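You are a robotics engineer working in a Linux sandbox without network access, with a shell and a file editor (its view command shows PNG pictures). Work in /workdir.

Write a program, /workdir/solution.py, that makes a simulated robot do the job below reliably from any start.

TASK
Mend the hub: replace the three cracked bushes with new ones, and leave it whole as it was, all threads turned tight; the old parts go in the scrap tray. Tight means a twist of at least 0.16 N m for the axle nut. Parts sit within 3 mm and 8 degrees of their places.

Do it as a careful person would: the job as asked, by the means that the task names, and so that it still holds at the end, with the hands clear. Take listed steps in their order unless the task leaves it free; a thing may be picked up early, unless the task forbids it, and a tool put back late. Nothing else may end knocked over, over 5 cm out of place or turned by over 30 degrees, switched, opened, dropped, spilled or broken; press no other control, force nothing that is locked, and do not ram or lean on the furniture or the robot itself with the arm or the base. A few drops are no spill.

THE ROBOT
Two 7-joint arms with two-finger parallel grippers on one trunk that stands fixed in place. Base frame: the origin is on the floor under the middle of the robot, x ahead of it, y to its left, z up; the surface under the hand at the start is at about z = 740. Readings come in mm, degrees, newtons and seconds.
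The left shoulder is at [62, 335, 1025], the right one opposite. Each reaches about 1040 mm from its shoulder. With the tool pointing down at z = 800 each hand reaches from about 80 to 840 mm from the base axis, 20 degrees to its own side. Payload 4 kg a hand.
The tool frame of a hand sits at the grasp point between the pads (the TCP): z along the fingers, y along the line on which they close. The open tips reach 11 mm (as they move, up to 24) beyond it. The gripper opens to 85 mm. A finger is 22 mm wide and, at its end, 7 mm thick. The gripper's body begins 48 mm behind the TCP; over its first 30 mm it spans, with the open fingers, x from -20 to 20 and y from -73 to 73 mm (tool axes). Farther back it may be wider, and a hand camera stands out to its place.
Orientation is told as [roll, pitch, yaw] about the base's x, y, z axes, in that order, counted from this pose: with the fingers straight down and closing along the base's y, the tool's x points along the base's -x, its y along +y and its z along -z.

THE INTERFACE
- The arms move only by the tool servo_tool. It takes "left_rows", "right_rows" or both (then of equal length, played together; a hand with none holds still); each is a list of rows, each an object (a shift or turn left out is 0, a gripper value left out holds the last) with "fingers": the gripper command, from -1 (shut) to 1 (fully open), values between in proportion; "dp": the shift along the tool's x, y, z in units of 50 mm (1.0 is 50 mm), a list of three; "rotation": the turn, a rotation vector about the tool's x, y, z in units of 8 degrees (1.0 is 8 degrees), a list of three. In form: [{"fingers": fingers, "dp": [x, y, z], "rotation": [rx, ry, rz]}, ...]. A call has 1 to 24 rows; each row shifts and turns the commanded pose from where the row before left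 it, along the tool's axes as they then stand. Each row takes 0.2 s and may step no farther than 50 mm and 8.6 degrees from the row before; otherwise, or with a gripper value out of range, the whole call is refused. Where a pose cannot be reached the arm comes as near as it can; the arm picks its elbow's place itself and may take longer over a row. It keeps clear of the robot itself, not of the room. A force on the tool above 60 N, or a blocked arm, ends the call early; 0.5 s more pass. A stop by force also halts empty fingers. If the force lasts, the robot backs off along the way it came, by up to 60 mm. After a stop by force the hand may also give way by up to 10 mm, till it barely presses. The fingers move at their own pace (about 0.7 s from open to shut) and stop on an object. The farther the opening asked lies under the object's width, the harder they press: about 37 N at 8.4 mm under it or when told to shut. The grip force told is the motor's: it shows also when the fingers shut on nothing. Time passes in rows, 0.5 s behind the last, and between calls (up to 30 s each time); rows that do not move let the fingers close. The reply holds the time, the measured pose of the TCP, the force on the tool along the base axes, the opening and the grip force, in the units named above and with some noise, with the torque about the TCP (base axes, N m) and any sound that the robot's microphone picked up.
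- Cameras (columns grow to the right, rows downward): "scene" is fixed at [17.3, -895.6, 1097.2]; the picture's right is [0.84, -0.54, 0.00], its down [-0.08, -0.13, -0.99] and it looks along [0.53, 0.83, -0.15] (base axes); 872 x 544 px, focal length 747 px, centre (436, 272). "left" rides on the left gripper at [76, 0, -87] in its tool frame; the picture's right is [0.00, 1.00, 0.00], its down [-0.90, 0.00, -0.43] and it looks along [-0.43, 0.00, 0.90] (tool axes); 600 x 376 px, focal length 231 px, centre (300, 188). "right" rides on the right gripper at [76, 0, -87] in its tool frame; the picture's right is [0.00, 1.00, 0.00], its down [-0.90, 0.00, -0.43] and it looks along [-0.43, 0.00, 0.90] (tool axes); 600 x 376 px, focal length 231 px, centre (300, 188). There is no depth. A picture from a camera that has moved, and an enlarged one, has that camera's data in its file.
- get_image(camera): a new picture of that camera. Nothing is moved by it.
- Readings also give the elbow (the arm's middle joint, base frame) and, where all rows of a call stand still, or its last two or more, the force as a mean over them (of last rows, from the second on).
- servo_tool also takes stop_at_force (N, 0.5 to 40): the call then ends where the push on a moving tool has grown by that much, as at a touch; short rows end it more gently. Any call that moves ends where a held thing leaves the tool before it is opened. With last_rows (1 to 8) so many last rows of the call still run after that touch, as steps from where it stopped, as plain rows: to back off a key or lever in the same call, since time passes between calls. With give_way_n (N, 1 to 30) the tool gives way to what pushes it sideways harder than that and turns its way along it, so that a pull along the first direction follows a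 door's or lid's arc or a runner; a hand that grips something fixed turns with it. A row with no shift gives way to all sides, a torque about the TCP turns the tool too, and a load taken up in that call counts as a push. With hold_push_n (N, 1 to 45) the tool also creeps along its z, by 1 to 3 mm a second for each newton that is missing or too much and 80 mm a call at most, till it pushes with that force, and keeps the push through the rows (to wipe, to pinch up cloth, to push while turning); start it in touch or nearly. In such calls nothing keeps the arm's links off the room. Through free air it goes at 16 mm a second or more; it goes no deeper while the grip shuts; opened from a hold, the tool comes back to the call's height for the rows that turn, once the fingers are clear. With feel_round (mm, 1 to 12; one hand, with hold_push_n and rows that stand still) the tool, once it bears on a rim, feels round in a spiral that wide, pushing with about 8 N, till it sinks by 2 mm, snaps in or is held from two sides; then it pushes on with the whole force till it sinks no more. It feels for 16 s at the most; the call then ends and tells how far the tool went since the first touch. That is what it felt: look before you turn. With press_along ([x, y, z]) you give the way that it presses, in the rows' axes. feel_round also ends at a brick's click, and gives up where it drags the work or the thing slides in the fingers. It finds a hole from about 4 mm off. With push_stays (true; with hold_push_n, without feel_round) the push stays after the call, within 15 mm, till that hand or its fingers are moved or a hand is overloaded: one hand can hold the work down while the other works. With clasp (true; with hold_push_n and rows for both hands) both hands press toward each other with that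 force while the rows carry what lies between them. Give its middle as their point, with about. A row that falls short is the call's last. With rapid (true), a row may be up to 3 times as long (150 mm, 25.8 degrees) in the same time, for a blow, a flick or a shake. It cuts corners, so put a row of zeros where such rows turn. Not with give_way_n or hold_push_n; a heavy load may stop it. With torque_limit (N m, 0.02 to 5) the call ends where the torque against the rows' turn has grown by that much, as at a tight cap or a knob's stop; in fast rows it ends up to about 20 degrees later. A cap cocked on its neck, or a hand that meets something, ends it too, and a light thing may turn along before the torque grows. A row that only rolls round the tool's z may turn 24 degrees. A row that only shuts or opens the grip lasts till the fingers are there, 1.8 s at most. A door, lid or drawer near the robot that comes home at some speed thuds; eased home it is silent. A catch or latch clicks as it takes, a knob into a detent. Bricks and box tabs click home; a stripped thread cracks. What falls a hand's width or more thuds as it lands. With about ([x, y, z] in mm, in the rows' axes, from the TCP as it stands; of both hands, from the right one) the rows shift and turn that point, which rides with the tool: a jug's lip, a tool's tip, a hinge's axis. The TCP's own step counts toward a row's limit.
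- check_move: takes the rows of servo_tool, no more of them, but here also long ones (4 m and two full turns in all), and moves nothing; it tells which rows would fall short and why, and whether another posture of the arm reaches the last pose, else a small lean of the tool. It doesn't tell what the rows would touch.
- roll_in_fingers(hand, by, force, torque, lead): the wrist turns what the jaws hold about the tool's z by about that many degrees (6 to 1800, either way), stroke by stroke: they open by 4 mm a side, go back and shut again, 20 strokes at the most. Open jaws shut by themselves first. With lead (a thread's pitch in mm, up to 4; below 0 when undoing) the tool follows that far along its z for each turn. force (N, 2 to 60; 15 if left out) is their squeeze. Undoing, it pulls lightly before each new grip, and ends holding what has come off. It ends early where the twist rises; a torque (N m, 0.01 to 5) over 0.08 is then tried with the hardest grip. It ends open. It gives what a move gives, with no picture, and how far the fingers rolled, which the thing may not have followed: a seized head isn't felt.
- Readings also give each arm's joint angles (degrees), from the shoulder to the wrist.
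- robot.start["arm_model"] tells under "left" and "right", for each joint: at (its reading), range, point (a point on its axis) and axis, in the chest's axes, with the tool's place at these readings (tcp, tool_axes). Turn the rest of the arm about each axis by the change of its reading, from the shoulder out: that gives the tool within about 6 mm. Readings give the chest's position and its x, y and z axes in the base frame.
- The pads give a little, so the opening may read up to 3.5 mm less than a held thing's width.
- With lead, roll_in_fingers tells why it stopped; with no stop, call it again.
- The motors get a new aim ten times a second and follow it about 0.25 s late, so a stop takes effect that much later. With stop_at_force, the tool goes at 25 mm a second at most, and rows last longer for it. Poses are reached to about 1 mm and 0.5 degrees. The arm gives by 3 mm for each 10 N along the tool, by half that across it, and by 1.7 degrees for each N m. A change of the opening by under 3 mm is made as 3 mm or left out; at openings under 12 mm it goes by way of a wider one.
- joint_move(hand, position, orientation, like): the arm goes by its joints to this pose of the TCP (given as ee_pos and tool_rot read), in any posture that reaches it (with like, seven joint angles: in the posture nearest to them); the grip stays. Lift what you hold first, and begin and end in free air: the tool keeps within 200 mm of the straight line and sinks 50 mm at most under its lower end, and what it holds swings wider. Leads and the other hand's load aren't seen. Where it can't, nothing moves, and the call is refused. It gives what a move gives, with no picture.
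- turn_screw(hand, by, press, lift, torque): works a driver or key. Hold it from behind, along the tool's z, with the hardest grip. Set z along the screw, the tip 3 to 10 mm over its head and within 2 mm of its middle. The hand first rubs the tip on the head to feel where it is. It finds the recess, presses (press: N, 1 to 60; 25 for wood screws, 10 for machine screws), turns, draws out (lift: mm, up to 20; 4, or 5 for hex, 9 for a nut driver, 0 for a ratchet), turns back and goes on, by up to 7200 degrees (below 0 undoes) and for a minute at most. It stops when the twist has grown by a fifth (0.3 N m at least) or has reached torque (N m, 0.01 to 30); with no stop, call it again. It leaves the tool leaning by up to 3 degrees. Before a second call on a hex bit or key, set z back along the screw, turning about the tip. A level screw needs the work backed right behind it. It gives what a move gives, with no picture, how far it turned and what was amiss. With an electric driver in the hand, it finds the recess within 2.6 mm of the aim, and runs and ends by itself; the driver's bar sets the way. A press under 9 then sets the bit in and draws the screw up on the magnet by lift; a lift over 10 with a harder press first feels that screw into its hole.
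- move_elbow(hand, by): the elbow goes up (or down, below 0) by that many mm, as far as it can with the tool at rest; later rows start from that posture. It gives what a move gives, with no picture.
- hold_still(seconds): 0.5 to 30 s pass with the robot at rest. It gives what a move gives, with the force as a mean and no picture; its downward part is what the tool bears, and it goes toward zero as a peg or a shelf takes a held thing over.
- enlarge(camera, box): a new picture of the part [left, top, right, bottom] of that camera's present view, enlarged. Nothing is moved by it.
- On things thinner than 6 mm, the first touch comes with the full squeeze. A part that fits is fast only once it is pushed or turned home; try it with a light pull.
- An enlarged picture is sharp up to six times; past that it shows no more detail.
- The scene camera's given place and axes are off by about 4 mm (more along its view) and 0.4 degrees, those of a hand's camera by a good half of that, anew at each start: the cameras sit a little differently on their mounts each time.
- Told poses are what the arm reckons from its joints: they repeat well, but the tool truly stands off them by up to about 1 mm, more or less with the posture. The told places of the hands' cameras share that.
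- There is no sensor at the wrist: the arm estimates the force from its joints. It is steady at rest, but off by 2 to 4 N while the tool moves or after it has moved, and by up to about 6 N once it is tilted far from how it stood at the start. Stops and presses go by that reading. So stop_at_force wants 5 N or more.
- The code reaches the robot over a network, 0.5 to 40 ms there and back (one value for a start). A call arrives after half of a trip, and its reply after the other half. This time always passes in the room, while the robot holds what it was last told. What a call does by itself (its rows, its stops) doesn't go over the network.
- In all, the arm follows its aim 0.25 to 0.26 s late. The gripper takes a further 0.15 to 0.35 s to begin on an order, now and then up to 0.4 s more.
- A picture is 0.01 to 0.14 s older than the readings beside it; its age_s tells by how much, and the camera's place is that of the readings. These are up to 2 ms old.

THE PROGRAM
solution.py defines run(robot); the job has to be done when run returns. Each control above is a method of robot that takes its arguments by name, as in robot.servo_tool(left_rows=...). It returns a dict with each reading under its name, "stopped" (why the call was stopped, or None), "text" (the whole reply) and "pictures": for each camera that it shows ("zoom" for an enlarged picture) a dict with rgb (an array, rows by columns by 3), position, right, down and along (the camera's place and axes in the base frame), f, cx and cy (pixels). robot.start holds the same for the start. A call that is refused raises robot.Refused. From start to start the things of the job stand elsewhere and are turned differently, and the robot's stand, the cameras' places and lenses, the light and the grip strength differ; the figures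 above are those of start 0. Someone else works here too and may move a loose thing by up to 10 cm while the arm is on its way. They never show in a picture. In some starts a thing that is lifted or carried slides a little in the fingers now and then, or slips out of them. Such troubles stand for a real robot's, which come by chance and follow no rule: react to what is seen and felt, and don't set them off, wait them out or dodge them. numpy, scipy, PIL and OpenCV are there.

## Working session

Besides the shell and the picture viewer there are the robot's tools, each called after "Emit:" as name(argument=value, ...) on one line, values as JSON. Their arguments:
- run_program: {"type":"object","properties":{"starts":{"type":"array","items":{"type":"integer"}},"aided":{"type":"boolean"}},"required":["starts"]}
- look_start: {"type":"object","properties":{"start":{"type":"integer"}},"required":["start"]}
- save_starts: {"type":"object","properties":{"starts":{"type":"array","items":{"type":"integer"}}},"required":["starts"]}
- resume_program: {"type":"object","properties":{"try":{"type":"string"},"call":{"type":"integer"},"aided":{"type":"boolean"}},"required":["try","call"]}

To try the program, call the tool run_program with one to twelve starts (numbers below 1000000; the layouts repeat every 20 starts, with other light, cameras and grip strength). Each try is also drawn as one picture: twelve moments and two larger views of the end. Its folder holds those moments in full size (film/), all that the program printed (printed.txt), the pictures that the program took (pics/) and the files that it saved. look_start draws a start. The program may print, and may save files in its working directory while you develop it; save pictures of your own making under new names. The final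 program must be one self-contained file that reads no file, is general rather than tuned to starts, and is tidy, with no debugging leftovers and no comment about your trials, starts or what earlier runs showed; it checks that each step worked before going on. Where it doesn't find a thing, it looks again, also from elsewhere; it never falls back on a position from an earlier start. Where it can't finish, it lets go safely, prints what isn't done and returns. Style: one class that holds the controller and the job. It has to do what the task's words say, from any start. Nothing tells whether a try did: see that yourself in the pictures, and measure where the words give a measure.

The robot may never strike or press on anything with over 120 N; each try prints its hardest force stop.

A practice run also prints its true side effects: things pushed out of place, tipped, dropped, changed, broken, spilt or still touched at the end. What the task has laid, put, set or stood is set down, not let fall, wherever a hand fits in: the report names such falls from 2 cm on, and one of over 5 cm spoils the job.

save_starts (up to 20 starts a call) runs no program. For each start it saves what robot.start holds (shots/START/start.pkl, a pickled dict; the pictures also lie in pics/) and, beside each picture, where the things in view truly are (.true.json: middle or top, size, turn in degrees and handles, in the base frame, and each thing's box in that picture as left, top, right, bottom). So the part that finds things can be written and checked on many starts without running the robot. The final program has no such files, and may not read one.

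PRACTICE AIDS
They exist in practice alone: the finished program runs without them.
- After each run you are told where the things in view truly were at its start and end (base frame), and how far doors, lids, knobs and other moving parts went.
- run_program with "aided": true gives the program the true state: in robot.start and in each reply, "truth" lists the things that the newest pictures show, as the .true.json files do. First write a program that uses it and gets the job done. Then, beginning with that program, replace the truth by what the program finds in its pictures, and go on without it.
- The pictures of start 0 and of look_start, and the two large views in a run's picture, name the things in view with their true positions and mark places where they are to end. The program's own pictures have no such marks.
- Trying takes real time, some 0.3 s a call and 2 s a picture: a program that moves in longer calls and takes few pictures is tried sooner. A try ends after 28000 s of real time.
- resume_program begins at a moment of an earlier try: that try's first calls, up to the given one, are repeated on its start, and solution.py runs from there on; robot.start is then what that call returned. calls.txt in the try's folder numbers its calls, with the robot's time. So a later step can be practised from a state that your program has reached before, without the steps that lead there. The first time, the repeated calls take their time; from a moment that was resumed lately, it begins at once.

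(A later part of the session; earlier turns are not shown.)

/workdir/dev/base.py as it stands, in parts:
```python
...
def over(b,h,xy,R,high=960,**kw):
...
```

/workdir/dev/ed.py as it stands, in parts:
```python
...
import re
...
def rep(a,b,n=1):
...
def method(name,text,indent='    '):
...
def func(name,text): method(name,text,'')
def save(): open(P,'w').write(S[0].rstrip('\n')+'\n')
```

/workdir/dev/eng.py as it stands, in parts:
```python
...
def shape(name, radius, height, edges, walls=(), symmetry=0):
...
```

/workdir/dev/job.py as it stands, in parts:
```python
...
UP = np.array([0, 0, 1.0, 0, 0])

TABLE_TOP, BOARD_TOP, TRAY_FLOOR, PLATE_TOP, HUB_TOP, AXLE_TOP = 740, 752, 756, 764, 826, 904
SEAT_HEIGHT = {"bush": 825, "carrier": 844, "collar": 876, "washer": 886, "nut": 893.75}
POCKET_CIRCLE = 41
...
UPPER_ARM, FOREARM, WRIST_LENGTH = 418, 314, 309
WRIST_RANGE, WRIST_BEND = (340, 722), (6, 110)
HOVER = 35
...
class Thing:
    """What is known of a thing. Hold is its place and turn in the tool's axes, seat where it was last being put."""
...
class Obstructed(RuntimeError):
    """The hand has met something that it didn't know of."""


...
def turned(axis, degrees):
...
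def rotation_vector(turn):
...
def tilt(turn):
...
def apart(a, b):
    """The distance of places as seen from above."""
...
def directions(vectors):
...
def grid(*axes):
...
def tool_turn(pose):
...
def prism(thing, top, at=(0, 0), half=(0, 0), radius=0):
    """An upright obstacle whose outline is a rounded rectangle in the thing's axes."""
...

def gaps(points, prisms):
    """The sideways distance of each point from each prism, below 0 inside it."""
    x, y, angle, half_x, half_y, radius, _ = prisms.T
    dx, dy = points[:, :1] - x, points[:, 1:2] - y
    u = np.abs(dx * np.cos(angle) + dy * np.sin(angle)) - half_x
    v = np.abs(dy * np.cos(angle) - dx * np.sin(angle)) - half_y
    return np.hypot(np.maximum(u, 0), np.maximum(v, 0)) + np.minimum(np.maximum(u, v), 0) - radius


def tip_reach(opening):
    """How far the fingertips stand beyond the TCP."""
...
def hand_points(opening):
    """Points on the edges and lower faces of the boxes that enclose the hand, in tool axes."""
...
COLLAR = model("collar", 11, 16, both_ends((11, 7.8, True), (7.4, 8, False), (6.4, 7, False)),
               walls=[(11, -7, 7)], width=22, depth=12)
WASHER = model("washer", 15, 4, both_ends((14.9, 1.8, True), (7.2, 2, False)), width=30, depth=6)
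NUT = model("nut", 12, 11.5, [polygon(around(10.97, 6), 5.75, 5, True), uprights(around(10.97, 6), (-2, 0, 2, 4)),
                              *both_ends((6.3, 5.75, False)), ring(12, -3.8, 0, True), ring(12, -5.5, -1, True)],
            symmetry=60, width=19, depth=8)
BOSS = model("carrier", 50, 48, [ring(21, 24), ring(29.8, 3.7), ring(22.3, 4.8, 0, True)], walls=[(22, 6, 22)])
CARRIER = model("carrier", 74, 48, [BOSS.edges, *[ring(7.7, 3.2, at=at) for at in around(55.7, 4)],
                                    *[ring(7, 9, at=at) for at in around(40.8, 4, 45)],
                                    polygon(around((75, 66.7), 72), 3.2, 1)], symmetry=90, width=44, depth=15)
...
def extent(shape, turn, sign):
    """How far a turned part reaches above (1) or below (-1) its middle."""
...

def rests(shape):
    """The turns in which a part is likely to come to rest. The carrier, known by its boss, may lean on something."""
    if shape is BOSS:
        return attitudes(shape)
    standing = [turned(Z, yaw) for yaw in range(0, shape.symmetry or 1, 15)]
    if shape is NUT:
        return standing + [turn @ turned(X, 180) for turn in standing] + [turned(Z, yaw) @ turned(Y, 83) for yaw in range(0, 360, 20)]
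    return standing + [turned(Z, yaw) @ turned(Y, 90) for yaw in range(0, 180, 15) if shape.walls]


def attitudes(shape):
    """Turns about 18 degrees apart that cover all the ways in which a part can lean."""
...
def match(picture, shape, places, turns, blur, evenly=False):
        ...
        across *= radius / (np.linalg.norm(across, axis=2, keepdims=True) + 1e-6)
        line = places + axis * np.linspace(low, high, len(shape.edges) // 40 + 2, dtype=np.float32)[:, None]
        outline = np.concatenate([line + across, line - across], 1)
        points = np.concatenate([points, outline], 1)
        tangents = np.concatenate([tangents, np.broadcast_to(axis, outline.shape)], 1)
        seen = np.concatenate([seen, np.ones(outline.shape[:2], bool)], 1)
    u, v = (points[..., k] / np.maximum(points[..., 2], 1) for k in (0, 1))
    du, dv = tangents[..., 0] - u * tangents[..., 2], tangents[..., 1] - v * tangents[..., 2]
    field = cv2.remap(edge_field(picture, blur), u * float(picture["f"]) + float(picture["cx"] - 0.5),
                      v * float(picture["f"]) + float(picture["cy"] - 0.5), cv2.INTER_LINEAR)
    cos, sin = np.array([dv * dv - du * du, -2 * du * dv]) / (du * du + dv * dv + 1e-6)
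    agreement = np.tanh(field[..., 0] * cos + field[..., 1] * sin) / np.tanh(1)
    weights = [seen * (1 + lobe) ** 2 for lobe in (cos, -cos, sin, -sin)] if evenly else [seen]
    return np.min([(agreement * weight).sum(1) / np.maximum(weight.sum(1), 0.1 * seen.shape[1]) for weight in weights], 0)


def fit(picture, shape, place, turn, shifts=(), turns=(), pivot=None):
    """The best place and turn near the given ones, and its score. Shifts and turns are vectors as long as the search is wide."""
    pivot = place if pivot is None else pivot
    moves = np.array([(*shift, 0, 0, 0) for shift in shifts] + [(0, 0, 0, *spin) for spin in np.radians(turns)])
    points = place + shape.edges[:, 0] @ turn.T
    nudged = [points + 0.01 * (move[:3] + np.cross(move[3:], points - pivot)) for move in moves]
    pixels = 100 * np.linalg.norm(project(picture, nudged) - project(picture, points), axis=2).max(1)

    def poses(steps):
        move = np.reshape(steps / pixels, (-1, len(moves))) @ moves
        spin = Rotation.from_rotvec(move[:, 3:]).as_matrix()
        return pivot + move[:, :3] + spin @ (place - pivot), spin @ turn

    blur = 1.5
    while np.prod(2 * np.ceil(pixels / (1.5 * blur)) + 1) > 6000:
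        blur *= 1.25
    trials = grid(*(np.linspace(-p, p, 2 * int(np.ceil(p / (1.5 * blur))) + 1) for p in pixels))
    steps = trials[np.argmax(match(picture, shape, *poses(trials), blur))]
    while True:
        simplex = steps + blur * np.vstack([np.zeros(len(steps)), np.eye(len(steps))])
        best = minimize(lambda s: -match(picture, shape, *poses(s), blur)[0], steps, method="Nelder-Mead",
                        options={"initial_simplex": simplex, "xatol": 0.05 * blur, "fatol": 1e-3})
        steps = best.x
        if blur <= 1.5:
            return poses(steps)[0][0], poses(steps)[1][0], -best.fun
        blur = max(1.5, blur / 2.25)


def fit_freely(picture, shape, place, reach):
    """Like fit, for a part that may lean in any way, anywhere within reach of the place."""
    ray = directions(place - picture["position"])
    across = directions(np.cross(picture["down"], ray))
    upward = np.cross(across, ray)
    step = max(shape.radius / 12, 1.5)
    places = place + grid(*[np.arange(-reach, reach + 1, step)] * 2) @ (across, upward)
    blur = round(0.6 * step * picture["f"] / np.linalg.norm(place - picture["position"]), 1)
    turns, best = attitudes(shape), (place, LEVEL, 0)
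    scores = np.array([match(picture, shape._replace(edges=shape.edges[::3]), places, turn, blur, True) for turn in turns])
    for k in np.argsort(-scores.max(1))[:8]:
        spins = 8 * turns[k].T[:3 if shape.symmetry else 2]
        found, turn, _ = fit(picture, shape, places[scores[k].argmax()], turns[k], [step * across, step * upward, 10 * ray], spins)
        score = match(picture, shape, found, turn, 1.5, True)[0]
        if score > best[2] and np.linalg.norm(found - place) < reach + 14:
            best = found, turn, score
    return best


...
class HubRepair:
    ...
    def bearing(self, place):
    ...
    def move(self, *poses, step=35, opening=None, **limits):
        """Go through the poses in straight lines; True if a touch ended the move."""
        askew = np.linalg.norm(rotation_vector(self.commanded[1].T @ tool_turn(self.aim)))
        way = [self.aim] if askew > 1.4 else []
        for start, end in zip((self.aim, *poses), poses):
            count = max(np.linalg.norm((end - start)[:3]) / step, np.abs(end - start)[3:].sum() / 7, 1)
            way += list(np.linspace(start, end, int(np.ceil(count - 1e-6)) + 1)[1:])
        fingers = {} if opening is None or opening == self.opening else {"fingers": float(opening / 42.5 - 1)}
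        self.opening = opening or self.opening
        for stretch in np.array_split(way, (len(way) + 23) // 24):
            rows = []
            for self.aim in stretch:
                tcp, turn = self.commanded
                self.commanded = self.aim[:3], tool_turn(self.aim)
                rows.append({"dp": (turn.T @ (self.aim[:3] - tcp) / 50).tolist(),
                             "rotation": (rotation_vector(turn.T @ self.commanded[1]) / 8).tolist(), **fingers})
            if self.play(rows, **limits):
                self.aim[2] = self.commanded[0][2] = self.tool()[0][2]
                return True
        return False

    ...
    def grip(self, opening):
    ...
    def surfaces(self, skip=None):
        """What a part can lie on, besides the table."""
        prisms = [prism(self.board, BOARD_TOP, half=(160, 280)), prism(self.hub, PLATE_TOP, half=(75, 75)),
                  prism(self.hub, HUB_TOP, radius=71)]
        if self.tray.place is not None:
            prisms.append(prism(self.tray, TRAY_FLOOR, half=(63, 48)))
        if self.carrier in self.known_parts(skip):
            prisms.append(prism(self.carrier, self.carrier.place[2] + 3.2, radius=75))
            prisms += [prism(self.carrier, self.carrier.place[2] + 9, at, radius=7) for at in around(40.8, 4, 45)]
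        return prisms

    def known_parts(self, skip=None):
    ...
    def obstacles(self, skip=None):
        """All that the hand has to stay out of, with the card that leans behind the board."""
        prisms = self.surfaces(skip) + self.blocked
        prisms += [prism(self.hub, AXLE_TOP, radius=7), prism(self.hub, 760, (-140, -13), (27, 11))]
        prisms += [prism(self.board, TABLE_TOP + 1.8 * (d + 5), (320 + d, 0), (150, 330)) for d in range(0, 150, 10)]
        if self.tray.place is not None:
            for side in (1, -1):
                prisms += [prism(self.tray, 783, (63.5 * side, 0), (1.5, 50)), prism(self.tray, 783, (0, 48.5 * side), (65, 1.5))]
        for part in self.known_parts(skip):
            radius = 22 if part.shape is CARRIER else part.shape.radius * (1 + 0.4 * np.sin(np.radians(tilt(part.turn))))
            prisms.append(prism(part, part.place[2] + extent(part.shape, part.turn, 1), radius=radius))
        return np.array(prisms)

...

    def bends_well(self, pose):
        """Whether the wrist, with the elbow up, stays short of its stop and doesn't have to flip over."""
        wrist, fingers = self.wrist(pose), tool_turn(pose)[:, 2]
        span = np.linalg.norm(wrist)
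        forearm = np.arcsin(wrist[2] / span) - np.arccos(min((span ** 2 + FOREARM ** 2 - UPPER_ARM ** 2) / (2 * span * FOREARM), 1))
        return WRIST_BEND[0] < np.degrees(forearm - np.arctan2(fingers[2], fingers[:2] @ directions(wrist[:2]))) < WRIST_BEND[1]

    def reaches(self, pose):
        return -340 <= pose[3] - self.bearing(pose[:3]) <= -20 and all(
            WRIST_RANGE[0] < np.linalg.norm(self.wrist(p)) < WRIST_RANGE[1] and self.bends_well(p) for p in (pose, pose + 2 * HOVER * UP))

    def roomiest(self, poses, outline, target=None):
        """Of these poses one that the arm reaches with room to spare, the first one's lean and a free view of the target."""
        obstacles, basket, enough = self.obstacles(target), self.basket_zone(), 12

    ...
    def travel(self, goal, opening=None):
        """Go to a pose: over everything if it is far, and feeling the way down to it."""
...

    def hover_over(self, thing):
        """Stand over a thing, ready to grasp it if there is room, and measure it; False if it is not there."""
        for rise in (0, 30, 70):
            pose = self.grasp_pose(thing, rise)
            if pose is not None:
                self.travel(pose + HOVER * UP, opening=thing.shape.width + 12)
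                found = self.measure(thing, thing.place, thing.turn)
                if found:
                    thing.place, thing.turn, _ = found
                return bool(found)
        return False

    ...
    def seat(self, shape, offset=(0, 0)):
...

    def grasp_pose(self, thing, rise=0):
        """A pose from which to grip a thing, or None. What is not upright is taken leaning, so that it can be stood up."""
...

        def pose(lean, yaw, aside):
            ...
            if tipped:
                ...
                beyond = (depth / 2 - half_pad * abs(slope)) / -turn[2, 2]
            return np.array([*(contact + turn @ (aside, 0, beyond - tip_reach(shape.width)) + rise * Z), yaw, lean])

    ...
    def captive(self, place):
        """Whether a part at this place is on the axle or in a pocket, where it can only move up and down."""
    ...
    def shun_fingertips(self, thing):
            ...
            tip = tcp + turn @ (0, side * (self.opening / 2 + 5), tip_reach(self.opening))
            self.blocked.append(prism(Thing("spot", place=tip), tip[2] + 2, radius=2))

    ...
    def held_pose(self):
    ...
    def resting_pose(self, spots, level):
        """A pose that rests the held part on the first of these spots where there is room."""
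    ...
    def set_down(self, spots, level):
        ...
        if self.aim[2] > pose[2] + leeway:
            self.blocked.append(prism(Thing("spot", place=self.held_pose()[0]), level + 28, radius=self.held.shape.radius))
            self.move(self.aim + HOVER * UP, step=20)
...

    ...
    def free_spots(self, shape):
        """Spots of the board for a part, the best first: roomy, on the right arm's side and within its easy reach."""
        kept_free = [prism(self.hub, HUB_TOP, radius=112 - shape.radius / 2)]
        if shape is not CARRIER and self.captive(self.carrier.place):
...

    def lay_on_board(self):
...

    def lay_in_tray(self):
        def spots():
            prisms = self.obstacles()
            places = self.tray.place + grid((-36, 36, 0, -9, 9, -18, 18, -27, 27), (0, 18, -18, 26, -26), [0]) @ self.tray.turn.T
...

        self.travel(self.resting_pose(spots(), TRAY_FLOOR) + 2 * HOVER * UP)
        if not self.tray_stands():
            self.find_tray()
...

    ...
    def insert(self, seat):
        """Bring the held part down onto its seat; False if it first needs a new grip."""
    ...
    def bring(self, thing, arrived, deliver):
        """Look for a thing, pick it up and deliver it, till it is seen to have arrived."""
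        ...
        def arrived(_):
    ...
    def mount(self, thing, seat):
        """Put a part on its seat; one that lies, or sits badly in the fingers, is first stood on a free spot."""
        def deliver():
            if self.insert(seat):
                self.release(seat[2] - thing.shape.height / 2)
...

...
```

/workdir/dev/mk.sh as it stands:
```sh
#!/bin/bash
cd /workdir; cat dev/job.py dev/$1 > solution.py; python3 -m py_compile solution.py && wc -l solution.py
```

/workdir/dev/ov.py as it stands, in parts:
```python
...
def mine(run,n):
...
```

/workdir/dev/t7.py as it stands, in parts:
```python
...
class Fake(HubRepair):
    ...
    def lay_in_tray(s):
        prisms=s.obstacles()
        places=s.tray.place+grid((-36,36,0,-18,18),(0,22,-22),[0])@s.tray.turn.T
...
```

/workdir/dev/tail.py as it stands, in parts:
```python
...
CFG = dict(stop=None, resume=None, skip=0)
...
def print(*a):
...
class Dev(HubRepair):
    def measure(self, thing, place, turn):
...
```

View /workdir/v/a.png

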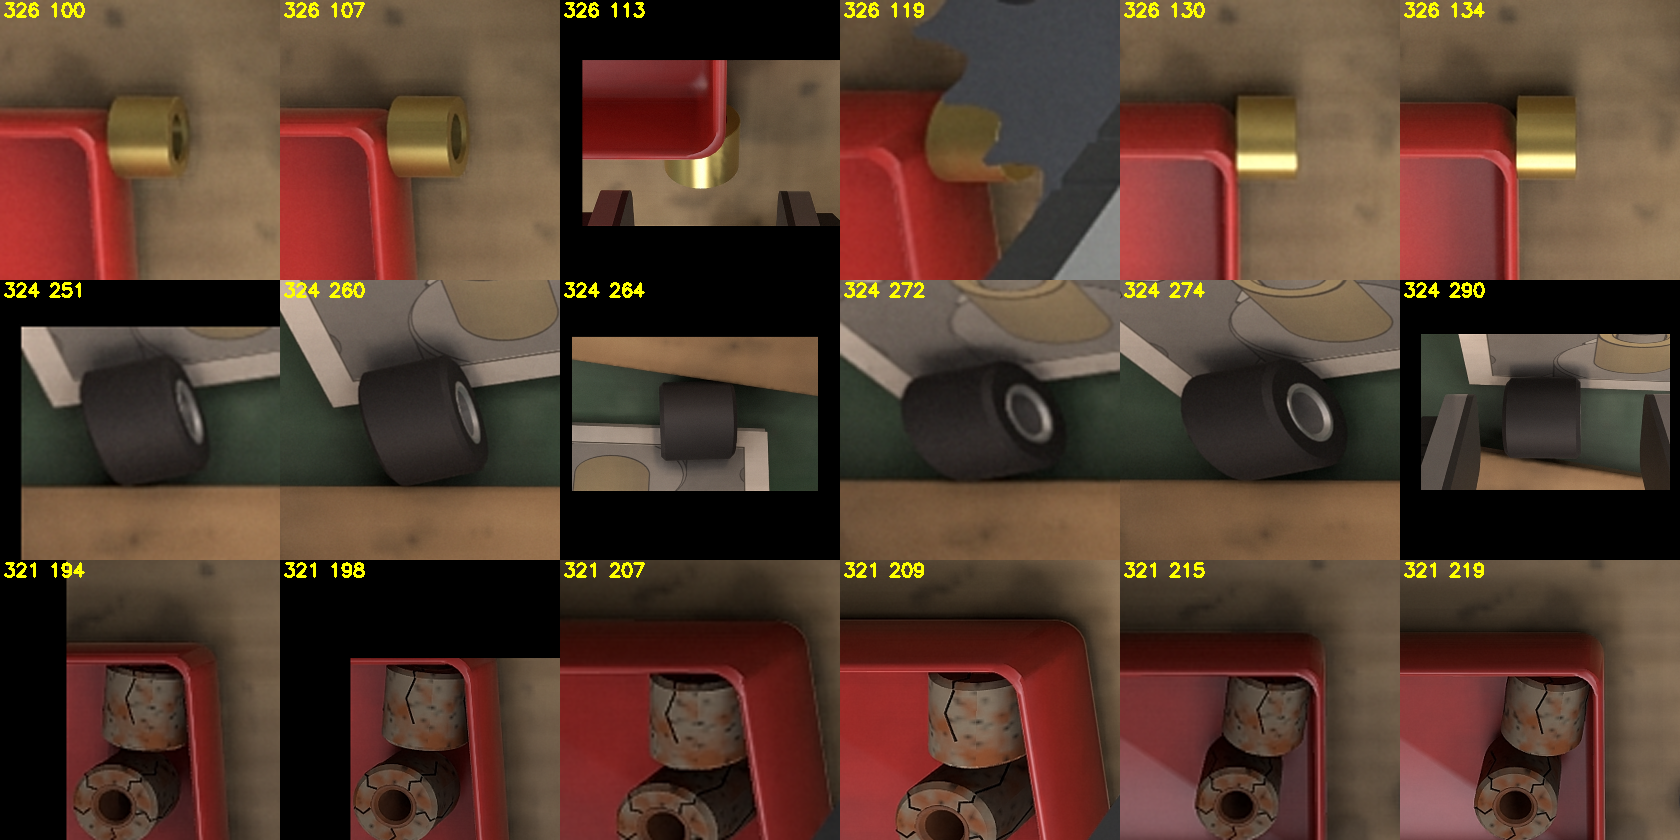

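```bash
cd /workdir/dev; cat > e1.py <<'E'
from ed import *
method('hover_over','''
    def top_view(self, place):
        """A pose from which the camera looks straight down on a place, or None."""
        choices = grid((70, 110, 150), self.aim[3] + np.arange(-330, 331, 30))
        poses = [np.array([*place, yaw, 25]) - np.pad(back * tool_turn((0, 0, 0, yaw, 25))[:, 2], (0, 2)) for back, yaw in choices]
        return self.roomiest(poses, hand_points(50))

    def hover_over(self, thing):
        """Measure a thing from over its grasp, or else from straight above; False if it is not there."""
        grasp = self.grasp_pose(thing)
        views = [] if grasp is None else [grasp + HOVER * UP]
        if not (views and self.captive(thing.place)):
            views.append(self.top_view(thing.place))
        for view in views:
            if view is not None:
                self.travel(view, opening=thing.shape.width + 12)
                found = self.measure(thing, thing.place, thing.turn)
                if found:
                    thing.place, thing.turn, _ = found
                    return True
        return False
''')
rep("def grasp_pose(self, thing, rise=0):","def grasp_pose(self, thing):")
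rep("beyond - tip_reach(shape.width)) + rise * Z), yaw, lean])","beyond - tip_reach(shape.width))), yaw, lean])")
rep('''        """All that the hand has to stay out of, with the card that leans behind the board."""
''','''        """All that the hand has to stay out of, with the card that leans behind the board and behind the part to skip."""
        card = np.clip((skip.place - self.board.place) @ self.board.turn[:, 0] + 16, 170, 195) if skip and skip.place is not None else 170
''')
rep("(320 + d, 0), (150, 330))","(card + 150 + d, 0), (150, 330))")
rep('''                return pose
        raise RuntimeError(f"there is no free spot for the {self.held.name}")
''','''                return pose
        raise Obstructed(f"there is no free spot for the {self.held.name}")
''')
rep('''        self.travel(self.resting_pose(spots(), TRAY_FLOOR) + 2 * HOVER * UP)
''','''        try:
            pose = self.resting_pose(spots(), TRAY_FLOOR)
        except Obstructed:
            return self.lay_on_board()
        self.travel(pose + 2 * HOVER * UP)
''')
rep('''    def lay_in_tray(self):
''','''    def lay_in_tray(self):
        """Put the held bush in the tray; if it can't get in as it is held, stand it on the board for a new grip."""
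''')
rep('''    """The hand has met something that it didn't know of."""''','''    """Something is in the hand's way."""''')
save()
E
python3 e1.py; python3 t7.py | cut -c1-220 | tail -5; cat > cfg.py <<'E'
CFG['cases']=[('052_start324',239,11,12),('052_start326',91,5,6),('052_start322',173,10,11),('052_start321',186,10,11)]
E
./mk.sh tail.py
```

```text
15 [603, -145] nut l0 [-147, -110]; was l0 [-156, -167]; col l0 [-100, -135]; car l0 [41, -198]; l0/0; l0/0; l0/0; S l-30 up [-97, -192] l55 t0 l0/0; S l0/0; S l-16/-16; car l0/0; col l0/0; was l0/0; nut l0/0 0.6s
16 [453, -95] nut l0 [-147, 46]; was l0 [-36, -131]; col l0 [-124, 93]; car l0 [41, -222]; l0/0; l0/0; l0/0; S l0/0; S l0/0; S l0/0; car l0/0; col l0/0; was l0/0; nut l0/0 0.6s
17 [503, -145] nut l0 [-75, -134]; was l0 [-72, -239]; col l0 [-148, 45]; car l0 [41, -198]; l0/0; l0/0; l0/0; S l0/0; S l0/0; S l0/0; car l0/0; col l0/0; was l0/0; nut l0/0 0.6s
18 [503, -145] nut l0 [-75, -134]; was l0 [-72, -239]; col l0 [-148, 45]; car l0 [41, -198]; l0/0; l0/0; l0/0; S l0/0; S l-30 up [-73, -180] l55 t0 l0/0; S l-30 up [-73, -180] l55 t0 l0/0; car l0/0; col l0/0; was l0/0; n
19 [453, -95] nut l0 [-147, 46]; was l0 [-36, -131]; col l0 [-124, 93]; car l0 [41, -222]; l0/0; l0/0; l0/0; S l-20 up [11, 156] l55 t0 l0/0; S l0/0; S l0/0; car l0/0; col l0/0; was l0/0; nut l0/0 0.7s
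1299 solution.py
```

Emit:
resume_program(try="052_start324", call=239, aided=true)

```text
start 324: the program ran to its end; ended at 470 s after 73 calls; force stops 0; side effects: none; picture: runs/053_start324/film.png
truly, at the start (base frame, mm): damper bush middle [653.0, 112.0, 765.0], turned 45.0 degrees; damper bush middle [663.0, 58.0, 765.0], turned 45.0 degrees; damper bush middle [673.0, -124.0, 765.0], turned -119.0 degrees; sprocket carrier middle [553.0, -95.0, 844.0], turned -90.0 degrees; axle collar middle [553.0, -95.0, 876.0], turned -90.0 degrees; thick washer middle [553.0, -95.0, 886.0], turned -90.0 degrees; axle nut middle [553.0, -95.0, 894.0], turned -90.0 degrees; cracked bush middle [582.0, -66.0, 825.0], turned -90.0 degrees; cracked bush middle [524.0, -66.0, 825.0], turned -90.0 degrees; scrap top [433.0, 100.0, 756.0], turned -90.0 degrees; rear hub middle [553.0, -95.0, 828.0], turned -90.0 degrees; rear hub board middle [528.0, -95.0, 750.0], turned -90.0 degrees; scrap tray middle [433.0, 100.0, 767.0], turned -90.0 degrees
truly, at the end (base frame, mm): damper bush middle [653.0, 111.0, 765.0], turned 45.0 degrees; damper bush middle [582.0, -66.0, 825.0], turned 179.0 degrees; damper bush middle [673.0, -125.0, 765.0], turned -119.0 degrees; damper bush middle [524.0, -125.0, 825.0], turned -90.0 degrees; sprocket carrier middle [592.0, -292.0, 776.0], turned -90.0 degrees; axle collar middle [389.0, -150.0, 760.0], turned 85.0 degrees; thick washer middle [431.0, -261.0, 754.0], turned -105.0 degrees; axle nut middle [417.0, -205.0, 758.0], turned 141.0 degrees; cracked bush middle [433.0, 99.0, 769.0], turned -135.0 degrees; cracked bush middle [433.0, 136.0, 769.0], turned -45.0 degrees; cracked bush middle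 [432.0, 64.0, 769.0], turned -120.0 degrees; scrap top [433.0, 100.0, 756.0], turned -90.0 degrees; rear hub middle [553.0, -96.0, 828.0], turned -90.0 degrees; rear hub board middle [528.0, -95.0, 750.0], turned -90.0 degrees; rear hub leaflet middle [833.0, -119.0, 873.0], turned -83.0 degrees; scrap tray middle [433.0, 100.0, 767.0], turned -90.0 degrees
end call 312 t 469.8 real 94 # 312
```

Emit:
resume_program(try="052_start326", call=91, aided=true)

```text
start 326: the program ran to its end; ended at 211 s after 24 calls; force stops 0; side effects: none; picture: runs/054_start326/film.png
truly, at the start (base frame, mm): damper bush middle [574.0, 20.0, 765.0], turned 16.0 degrees; damper bush middle [343.0, 23.0, 765.0], turned -99.0 degrees; damper bush middle [491.0, 189.0, 765.0], turned 125.0 degrees; sprocket carrier middle [453.0, 5.0, 844.0], turned -90.0 degrees; axle collar middle [453.0, 5.0, 876.0], turned -90.0 degrees; thick washer middle [453.0, 5.0, 886.0], turned -90.0 degrees; axle nut middle [453.0, 5.0, 894.0], turned -90.0 degrees; cracked bush middle [482.0, 34.0, 825.0], turned -90.0 degrees; cracked bush middle [424.0, 34.0, 825.0], turned -90.0 degrees; scrap top [333.0, 200.0, 756.0], turned -90.0 degrees; rear hub middle [453.0, 5.0, 828.0], turned -90.0 degrees; rear hub board middle [428.0, 5.0, 750.0], turned -90.0 degrees; scrap tray middle [333.0, 200.0, 767.0], turned -90.0 degrees; rear hub leaflet middle [751.0, 56.0, 873.0], turned -83.0 degrees
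truly, at the end (base frame, mm): damper bush middle [574.0, 20.0, 765.0], turned 16.0 degrees; damper bush middle [343.0, 23.0, 765.0], turned -99.0 degrees; damper bush middle [491.0, 189.0, 765.0], turned 125.0 degrees; sprocket carrier middle [453.0, 4.0, 844.0], turned -90.0 degrees; axle collar middle [377.0, 127.0, 763.0], turned 180.0 degrees; thick washer middle [369.0, -125.0, 754.0], turned -90.0 degrees; axle nut middle [330.0, -79.0, 758.0], turned 111.0 degrees; cracked bush middle [482.0, 33.0, 825.0], turned -90.0 degrees; scrap top [333.0, 200.0, 756.0], turned -90.0 degrees; scrap tray middle [333.0, 200.0, 767.0], turned -90.0 degrees; rear hub middle [453.0, 5.0, 828.0], turned -90.0 degrees; rear hub board middle [428.0, 5.0, 750.0], turned -90.0 degrees; blue work shirt middle [518.0, 543.0, 788.0], its own corners (two of the hem, then the upper outer ends) [[511.0, 637.0, 748.0], [537.0, 532.0, 746.0], [389.0, 625.0, 756.0], [579.0, 611.0, 745.0]], the middle of its top edge [483.0, 432.0, 748.0], 12% lying open; rear hub leaflet middle [751.0, 56.0, 873.0], turned -83.0 degrees; orange washing basket middle [495.0, 535.0, 782.0], turned -91.0 degrees
end call 115 t 210.7 real 29 # 115
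```

Emit:
resume_program(try="052_start322", call=173, aided=true)

```text
start 322: the program ran to its end; ended at 337 s after 40 calls; force stops 0; side effects: none; picture: runs/055_start322/film.png
truly, at the start (base frame, mm): damper bush middle [514.0, 161.0, 753.0], turned 132.0 degrees; damper bush middle [571.0, 78.0, 765.0], turned -46.0 degrees; damper bush middle [556.0, -24.0, 765.0], turned -36.0 degrees; sprocket carrier middle [503.0, -145.0, 844.0], turned -90.0 degrees; axle collar middle [503.0, -145.0, 876.0], turned -90.0 degrees; thick washer middle [503.0, -145.0, 886.0], turned -90.0 degrees; axle nut middle [503.0, -145.0, 894.0], turned -90.0 degrees; cracked bush middle [532.0, -116.0, 825.0], turned -90.0 degrees; cracked bush middle [474.0, -116.0, 825.0], turned -90.0 degrees; scrap top [408.0, 5.0, 756.0], turned -7.0 degrees; scrap tray middle [408.0, 5.0, 767.0], turned -7.0 degrees; rear hub middle [503.0, -145.0, 828.0], turned -90.0 degrees; rear hub board middle [478.0, -145.0, 750.0], turned -90.0 degrees
truly, at the end (base frame, mm): damper bush middle [514.0, 161.0, 753.0], turned 132.0 degrees; damper bush middle [571.0, 77.0, 765.0], turned -46.0 degrees; damper bush middle [556.0, -25.0, 765.0], turned -36.0 degrees; damper bush middle [474.0, -175.0, 825.0], turned -90.0 degrees; sprocket carrier middle [546.0, -341.0, 776.0], turned -90.0 degrees; axle collar middle [358.0, -97.0, 760.0], turned -91.0 degrees; thick washer middle [433.0, -380.0, 754.0], turned -120.0 degrees; axle nut middle [430.0, -277.0, 758.0], turned 138.0 degrees; cracked bush middle [408.0, 4.0, 769.0], turned -64.0 degrees; cracked bush middle [371.0, 9.0, 769.0], turned -120.0 degrees; cracked bush middle [444.0, 0.0, 769.0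], turned -30.0 degrees; scrap top [408.0, 5.0, 756.0], turned -7.0 degrees; scrap tray middle [408.0, 5.0, 767.0], turned -7.0 degrees; rear hub middle [503.0, -146.0, 828.0], turned -90.0 degrees; rear hub board middle [478.0, -146.0, 750.0], turned -90.0 degrees; rear hub leaflet middle [803.0, -186.0, 873.0], turned -101.0 degrees
end call 213 t 336.7 real 37 # 213
```

Emit:
resume_program(try="052_start321", call=186, aided=true)

```text
start 321: the program ran to its end; ended at 364 s after 74 calls; force stops 0; side effects: rh worn was dropped, not set down; picture: runs/056_start321/film.png
truly, at the start (base frame, mm): damper bush middle [473.0, 73.0, 765.0], turned 53.0 degrees; damper bush middle [445.0, 131.0, 765.0], turned 138.0 degrees; damper bush middle [342.0, -101.0, 765.0], turned 66.0 degrees; sprocket carrier middle [453.0, -145.0, 844.0], turned -90.0 degrees; axle collar middle [453.0, -145.0, 876.0], turned -90.0 degrees; thick washer middle [453.0, -145.0, 886.0], turned -90.0 degrees; axle nut middle [453.0, -145.0, 894.0], turned -90.0 degrees; scrap top [333.0, 50.0, 756.0], turned -90.0 degrees; rear hub middle [453.0, -145.0, 828.0], turned -90.0 degrees; rear hub board middle [428.0, -145.0, 750.0], turned -90.0 degrees; scrap tray middle [333.0, 50.0, 767.0], turned -90.0 degrees
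truly, at the end (base frame, mm): damper bush middle [473.0, 73.0, 765.0], turned 53.0 degrees; damper bush middle [445.0, 131.0, 765.0], turned 138.0 degrees; damper bush middle [342.0, -101.0, 765.0], turned 66.0 degrees; damper bush middle [424.0, -175.0, 825.0], turned -90.0 degrees; sprocket carrier middle [492.0, -347.0, 776.0], turned -90.0 degrees; axle collar middle [556.0, -247.0, 760.0], turned -105.0 degrees; thick washer middle [440.0, 9.0, 754.0], turned -90.0 degrees; axle nut middle [317.0, -54.0, 758.0], turned 80.0 degrees; cracked bush middle [365.0, 4.0, 770.0], turned -99.0 degrees; cracked bush middle [334.0, 87.0, 769.0], turned -45.0 degrees; cracked bush middle [333.0, 14.0, 769.0], turned -121.0 degrees; scrap top [333.0, 50.0, 756.0], turned -90.0 degrees; scrap tray middle [333.0, 50.0, 767.0], turned -90.0 degrees; rear hub board middle [428.0, -145.0, 750.0], turned -90.0 degrees; rear hub middle [453.0, -146.0, 828.0], turned -90.0 degrees; rear hub leaflet middle [710.0, -108.0, 873.0], turned -91.0 degrees
Trying to scrap cracked bush 3: the cracked bush is not to be found # 243
end call 260 t 362.4 real 109 # 260
```

```bash
cd /workdir/runs; ls 052_start320; python3 - <<'E'
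import glob,re,pickle,numpy as np,os,collections
c=collections.Counter()
for d in sorted(glob.glob('0*_start*')):
    f=d+'/dev.txt'
    if not os.path.exists(f): continue
    s=open(f).read()
    if 'put the collar back' not in s or 'take the carrier off' not in s: continue
    m=re.findall(r'measure carrier \[.*?, ([\d.]+)\] d .*? yaw (\S+) .*tyaw (\S+)',s)
    m=[x for x in m if float(x[0])>830]
    if m:
        k=(round(float(m[0][2])/90),round(float(m[-1][2])/90)); c[k]+=1
        if k[0]!=k[1]: print(d,m[0],m[-1])
print(c)
E
```

```text
calls.txt
dev.txt
film
film.png
fits.pkl
mine
pics
printed.txt
solution.py
state0.pkl
state1.pkl
state10.pkl
state11.pkl
state12.pkl
state13.pkl
state14.pkl
state15.pkl
state16.pkl
state17.pkl
state18.pkl
state19.pkl
state2.pkl
state20.pkl
state21.pkl
state3.pkl
state4.pkl
state5.pkl
state6.pkl
state7.pkl
state8.pkl
state9.pkl
trace.txt
047_start306 ('844.1', '-0.1', '-90.0') ('880.6', '23.4', '66.0')
047_start311 ('843.7', '0.0', '-90.0') ('850.0', '-0.4', '-149.0')
052_start326 ('844.6', '0.1', '-90.0') ('880.6', '33.8', '66.0')
Counter({(-1, -1): 32, (-1, 1): 2, (-1, -2): 1})
```

```bash
cd /workdir/dev; awk 'length>126 {print NR": "length": "$0}' job.py; python3 -m pyflakes job.py 2>&1 | head; grep -n "#" job.py | grep -v '^\d*:\s*# [A-Z]' | head -20
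```

```text
205: 134:         return standing + [turn @ turned(X, 180) for turn in standing] + [turned(Z, yaw) @ turned(Y, 83) for yaw in range(0, 360, 20)]
278: 129:     """The best place and turn near the given ones, and its score. Shifts and turns are vectors as long as the search is wide."""
317: 131:         found, turn, _ = fit(picture, shape, places[scores[k].argmax()], turns[k], [step * across, step * upward, 10 * ray], spins)
373: 130:         self.stack = self.carrier, self.collar, self.washer, self.nut = [Thing(s.name, s) for s in (CARRIER, COLLAR, WASHER, NUT)]
493: 138:         card = np.clip((skip.place - self.board.place) @ self.board.turn[:, 0] + 16, 170, 195) if skip and skip.place is not None else 170
499: 130:                 prisms += [prism(self.tray, 783, (63.5 * side, 0), (1.5, 50)), prism(self.tray, 783, (0, 48.5 * side), (65, 1.5))]
526: 132:         forearm = np.arcsin(wrist[2] / span) - np.arccos(min((span ** 2 + FOREARM ** 2 - UPPER_ARM ** 2) / (2 * span * FOREARM), 1))
527: 128:         return WRIST_BEND[0] < np.degrees(forearm - np.arctan2(fingers[2], fingers[:2] @ directions(wrist[:2]))) < WRIST_BEND[1]
531: 138:             WRIST_RANGE[0] < np.linalg.norm(self.wrist(p)) < WRIST_RANGE[1] and self.bends_well(p) for p in (pose, pose + 2 * HOVER * UP))
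618: 128:             place, turn, score = fit(picture, BOARD, np.array([hub[0] - 25, hub[1], place[2]]), turn, [10 * X, 10 * Y], [8 * Z])
662: 128:         for cell in self.board.place + (grid((-92, 96), (-265, 0, 265), [6]) + (shift[0] / 2, shift[1], 0)) @ self.board.turn.T:
707: 131:         poses = [np.array([*place, yaw, 25]) - np.pad(back * tool_turn((0, 0, 0, yaw, 25))[:, 2], (0, 2)) for back, yaw in choices]
936: 134:             kept_free += [prism(Thing("spot", place=place), HUB_TOP, radius=CARRIER.radius) for place in self.free_spots(CARRIER)[:1]]
953: 129:             places = self.tray.place + grid((-36, 36, 0, -9, 9, -18, 18, -27, 27), (0, 18, -18, 26, -26), [0]) @ self.tray.turn.T
1032: 139:         self.bring(thing, lambda part: apart(part.place, seat) < 7 and self.captive(part.place) and part.place[2] < seat[2] + 2.5, deliver)
python3.13: No module named pyflakes
49:# Geometry
137:# Edge models of the parts
216:# Vision
379:    # The arm
475:    # Room for the hand
601:    # Finding things
772:    # Handling
1034:    # The nut
1101:    # The jobgrep: warning: stray \ before d
```

```bash
cd /workdir/dev; cat > e1.py <<'E'
from ed import *
func('rests','''
def rests(shape):
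    """The turns in which a part is likely to come to rest. The carrier, known by its boss, may lean on something."""
    if shape is BOSS:
        return attitudes(shape)
    turns = [turned(Z, yaw) for yaw in range(0, shape.symmetry or 1, 15)]
    if shape is NUT:
        turns += [turn @ turned(X, 180) for turn in turns]
        return turns + [turned(Z, yaw) @ turned(Y, 83) for yaw in range(0, 360, 20)]
    return turns + [turned(Z, yaw) @ turned(Y, 90) for yaw in range(0, 180, 15) if shape.walls]
''')
rep('''    """The best place and turn near the given ones, and its score. Shifts and turns are vectors as long as the search is wide."""''',
'''    """The best (place, turn, score) near a given pose. Shifts and turns are vectors as long as the search is wide."""''')
rep('''        spins = 8 * turns[k].T[:3 if shape.symmetry else 2]
        found, turn, _ = fit(picture, shape, places[scores[k].argmax()], turns[k], [step * across, step * upward, 10 * ray], spins)
''','''        shifts, spins = [step * across, step * upward, 10 * ray], 8 * turns[k].T[:3 if shape.symmetry else 2]
        found, turn, _ = fit(picture, shape, places[scores[k].argmax()], turns[k], shifts, spins)
''')
rep('''        self.stack = self.carrier, self.collar, self.washer, self.nut = [Thing(s.name, s) for s in (CARRIER, COLLAR, WASHER, NUT)]
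''','''        self.stack = [Thing(shape.name, shape) for shape in (CARRIER, COLLAR, WASHER, NUT)]
        self.carrier, self.collar, self.washer, self.nut = self.stack
''')
method('obstacles','''
    def card(self, target=None):
        """Where the card that leans behind the board may be. A part that has rolled there lies in front of it."""
        foot = 170
        if target and target.place is not None:
            foot = np.clip((target.place - self.board.place) @ self.board.turn[:, 0] + 16, foot, foot + 25)
        return [prism(self.board, TABLE_TOP + 1.8 * (d + 5), (foot + d + 150, 0), (150, 330)) for d in range(0, 150, 10)]

    def obstacles(self, skip=None):
        """All that the hand has to stay out of, but for one part."""
        prisms = self.surfaces(skip) + self.card(skip) + self.blocked
        prisms += [prism(self.hub, AXLE_TOP, radius=7), prism(self.hub, 760, (-140, -13), (27, 11))]
        if self.tray.place is not None:
            for side in (1, -1):
                prisms.append(prism(self.tray, TRAY_RIM, (63.5 * side, 0), (1.5, 50)))
                prisms.append(prism(self.tray, TRAY_RIM, (0, 48.5 * side), (65, 1.5)))
        for part in self.known_parts(skip):
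            radius = 22 if part.shape is CARRIER else part.shape.radius * (1 + 0.4 * np.sin(np.radians(tilt(part.turn))))
            prisms.append(prism(part, part.place[2] + extent(part.shape, part.turn, 1), radius=radius))
        return np.array(prisms)
''')
rep('''TABLE_TOP, BOARD_TOP, TRAY_FLOOR, PLATE_TOP, HUB_TOP, AXLE_TOP = 740, 752, 756, 764, 826, 904
''','''TABLE_TOP, BOARD_TOP, TRAY_FLOOR, TRAY_RIM = 740, 752, 756, 783
PLATE_TOP, HUB_TOP, AXLE_TOP = 764, 826, 904
''')
method('bends_well','''
    def bends_well(self, pose):
        """Whether the wrist, with the elbow up, stays short of its stop and doesn't have to flip over."""
        wrist, fingers = self.wrist(pose), tool_turn(pose)[:, 2]
        span = np.linalg.norm(wrist)
        droop = np.arccos(min((span ** 2 + FOREARM ** 2 - UPPER_ARM ** 2) / (2 * span * FOREARM), 1))
        bend = np.arcsin(wrist[2] / span) - droop - np.arctan2(fingers[2], fingers[:2] @ directions(wrist[:2]))
        return WRIST_BEND[0] < np.degrees(bend) < WRIST_BEND[1]
''')
method('reaches','''
    def reaches(self, pose):
        """Whether the arm can take this pose and rise from it."""
        return -340 <= pose[3] - self.bearing(pose[:3]) <= -20 and all(
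            WRIST_RANGE[0] < np.linalg.norm(self.wrist(end)) < WRIST_RANGE[1] and self.bends_well(end)
            for end in (pose, pose + 2 * HOVER * UP))
''')
rep('''        choices = grid((70, 110, 150), self.aim[3] + np.arange(-330, 331, 30))
        poses = [np.array([*place, yaw, 25]) - np.pad(back * tool_turn((0, 0, 0, yaw, 25))[:, 2], (0, 2)) for back, yaw in choices]
''','''        poses = [np.array([*(place - back * tool_turn((0, 0, 0, yaw, 25))[:, 2]), yaw, 25])
                 for back, yaw in grid((70, 110, 150), self.aim[3] + np.arange(-330, 331, 30))]
''')
rep('''            kept_free += [prism(Thing("spot", place=place), HUB_TOP, radius=CARRIER.radius) for place in self.free_spots(CARRIER)[:1]]
''','''            kept_free += [post(place, HUB_TOP, CARRIER.radius) for place in self.free_spots(CARRIER)[:1]]
''')
rep('''prism(Thing("spot", place=tip), tip[2] + 2, radius=2)''','''post(tip, tip[2] + 2, 2)''')
rep('''prism(Thing("spot", place=self.held_pose()[0]), level + 28, radius=self.held.shape.radius)''','''post(self.held_pose()[0], level + 28, self.held.shape.radius)''')
rep('''def gaps(points, prisms):''','''def post(place, top, radius):
    """A round prism."""
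    return [*place[:2], 0, 0, 0, radius, top]


def gaps(points, prisms):''')
rep("prism(self.hub, HUB_TOP, radius=71)","post(self.hub.place, HUB_TOP, 71)")
rep("prism(self.carrier, self.carrier.place[2] + 3.2, radius=75)","post(self.carrier.place, self.carrier.place[2] + 3.2, 75)")
rep("prism(self.hub, AXLE_TOP, radius=7)","post(self.hub.place, AXLE_TOP, 7)")
rep("prism(part, part.place[2] + extent(part.shape, part.turn, 1), radius=radius)","post(part.place, part.place[2] + extent(part.shape, part.turn, 1), radius)")
rep("prism(self.hub, HUB_TOP, radius=112 - shape.radius / 2)","post(self.hub.place, HUB_TOP, 112 - shape.radius / 2)")
rep('''        def deliver():
            if self.insert(seat):''','''        def arrived(part):
            return apart(part.place, seat) < 7 and self.captive(part.place) and part.place[2] < seat[2] + 2.5

        def deliver():
            if self.insert(seat):''')
rep('''        self.bring(thing, lambda part: apart(part.place, seat) < 7 and self.captive(part.place) and part.place[2] < seat[2] + 2.5, deliver)''','''        self.bring(thing, arrived, deliver)''')
rep('''        askew = np.linalg.norm(rotation_vector(self.commanded[1].T @ tool_turn(self.aim)))
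        way = [self.aim] if askew > 1.4 else []
''','''        off_aim = np.linalg.norm(rotation_vector(self.commanded[1].T @ tool_turn(self.aim)))
        way = [self.aim] if off_aim > 1.4 else []
''')
rep('''    field = cv2.remap(edge_field''','''    edges = cv2.remap(edge_field''')
rep("np.tanh(field[..., 0] * cos + field[..., 1] * sin)","np.tanh(edges[..., 0] * cos + edges[..., 1] * sin)")
save()
E
python3 e1.py; python3 t7.py > /tmp/a.txt; tail -2 /tmp/a.txt | cut -c1-200; python3 t16.py 0 | tail -3
```

```text
18 [503, -145] nut l0 [-75, -134]; was l0 [-72, -239]; col l0 [-148, 45]; car l0 [41, -198]; l0/0; l0/0; l0/0; S l0/0; S l-30 up [-73, -180] l55 t0 l0/0; S l-30 up [-73, -180] l55 t0 l0/0; car l0/0; c
19 [453, -95] nut l0 [-147, 46]; was l0 [-36, -131]; col l0 [-124, 93]; car l0 [41, -222]; l0/0; l0/0; l0/0; S l-20 up [11, 156] l55 t0 l0/0; S l0/0; S l0/0; car l0/0; col l0/0; was l0/0; nut l0/0 0.7
33 nut 0 [T 0.88 d[2, -1, 3] t5] 12s
33 cra 0 [T 0.67 d[1, -1, 0] t0] 5s
33 cra 90 [T 0.51 d[1, -2, 3] t90] 6s
```

```bash
cd /workdir/dev; python3 - <<'E'
import ov,cv2,glob,os
ns=sorted(int(os.path.basename(f)[:-4]) for f in glob.glob('/workdir/runs/052_start327/mine/*.pkl'))
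p=ov.mine('052_start327',ns[0]); cv2.imwrite('/workdir/v/a.png',cv2.resize(p['rgb'],None,fx=1.6,fy=1.6,interpolation=cv2.INTER_CUBIC)[...,::-1])
E
```

```text
(no output)
```

```bash
cd /workdir/dev; cat > e1.py <<'E'
from ed import *
rep('''        prisms = self.surfaces(skip) + self.card(skip) + self.blocked
        prisms += [post(self.hub.place, AXLE_TOP, 7), prism(self.hub, 760, (-140, -13), (27, 11))]
''','''        axle, rails = post(self.hub.place, AXLE_TOP, 7), prism(self.hub, BOARD_TOP + 8, (-140, -13), (27, 11))
        prisms = [axle, rails, *self.surfaces(skip), *self.card(skip), *self.blocked]
''')
save()
E
python3 e1.py; python3 t7.py | tail -1 | cut -c1-150; cp job.py job_0800.py; cp job.py ../solution.py
```

```text
19 [453, -95] nut l0 [-147, 46]; was l0 [-36, -131]; col l0 [-124, 93]; car l0 [41, -222]; l0/0; l0/0; l0/0; S l-20 up [11, 156] l55 t0 l0/0; S l0/0; 
```

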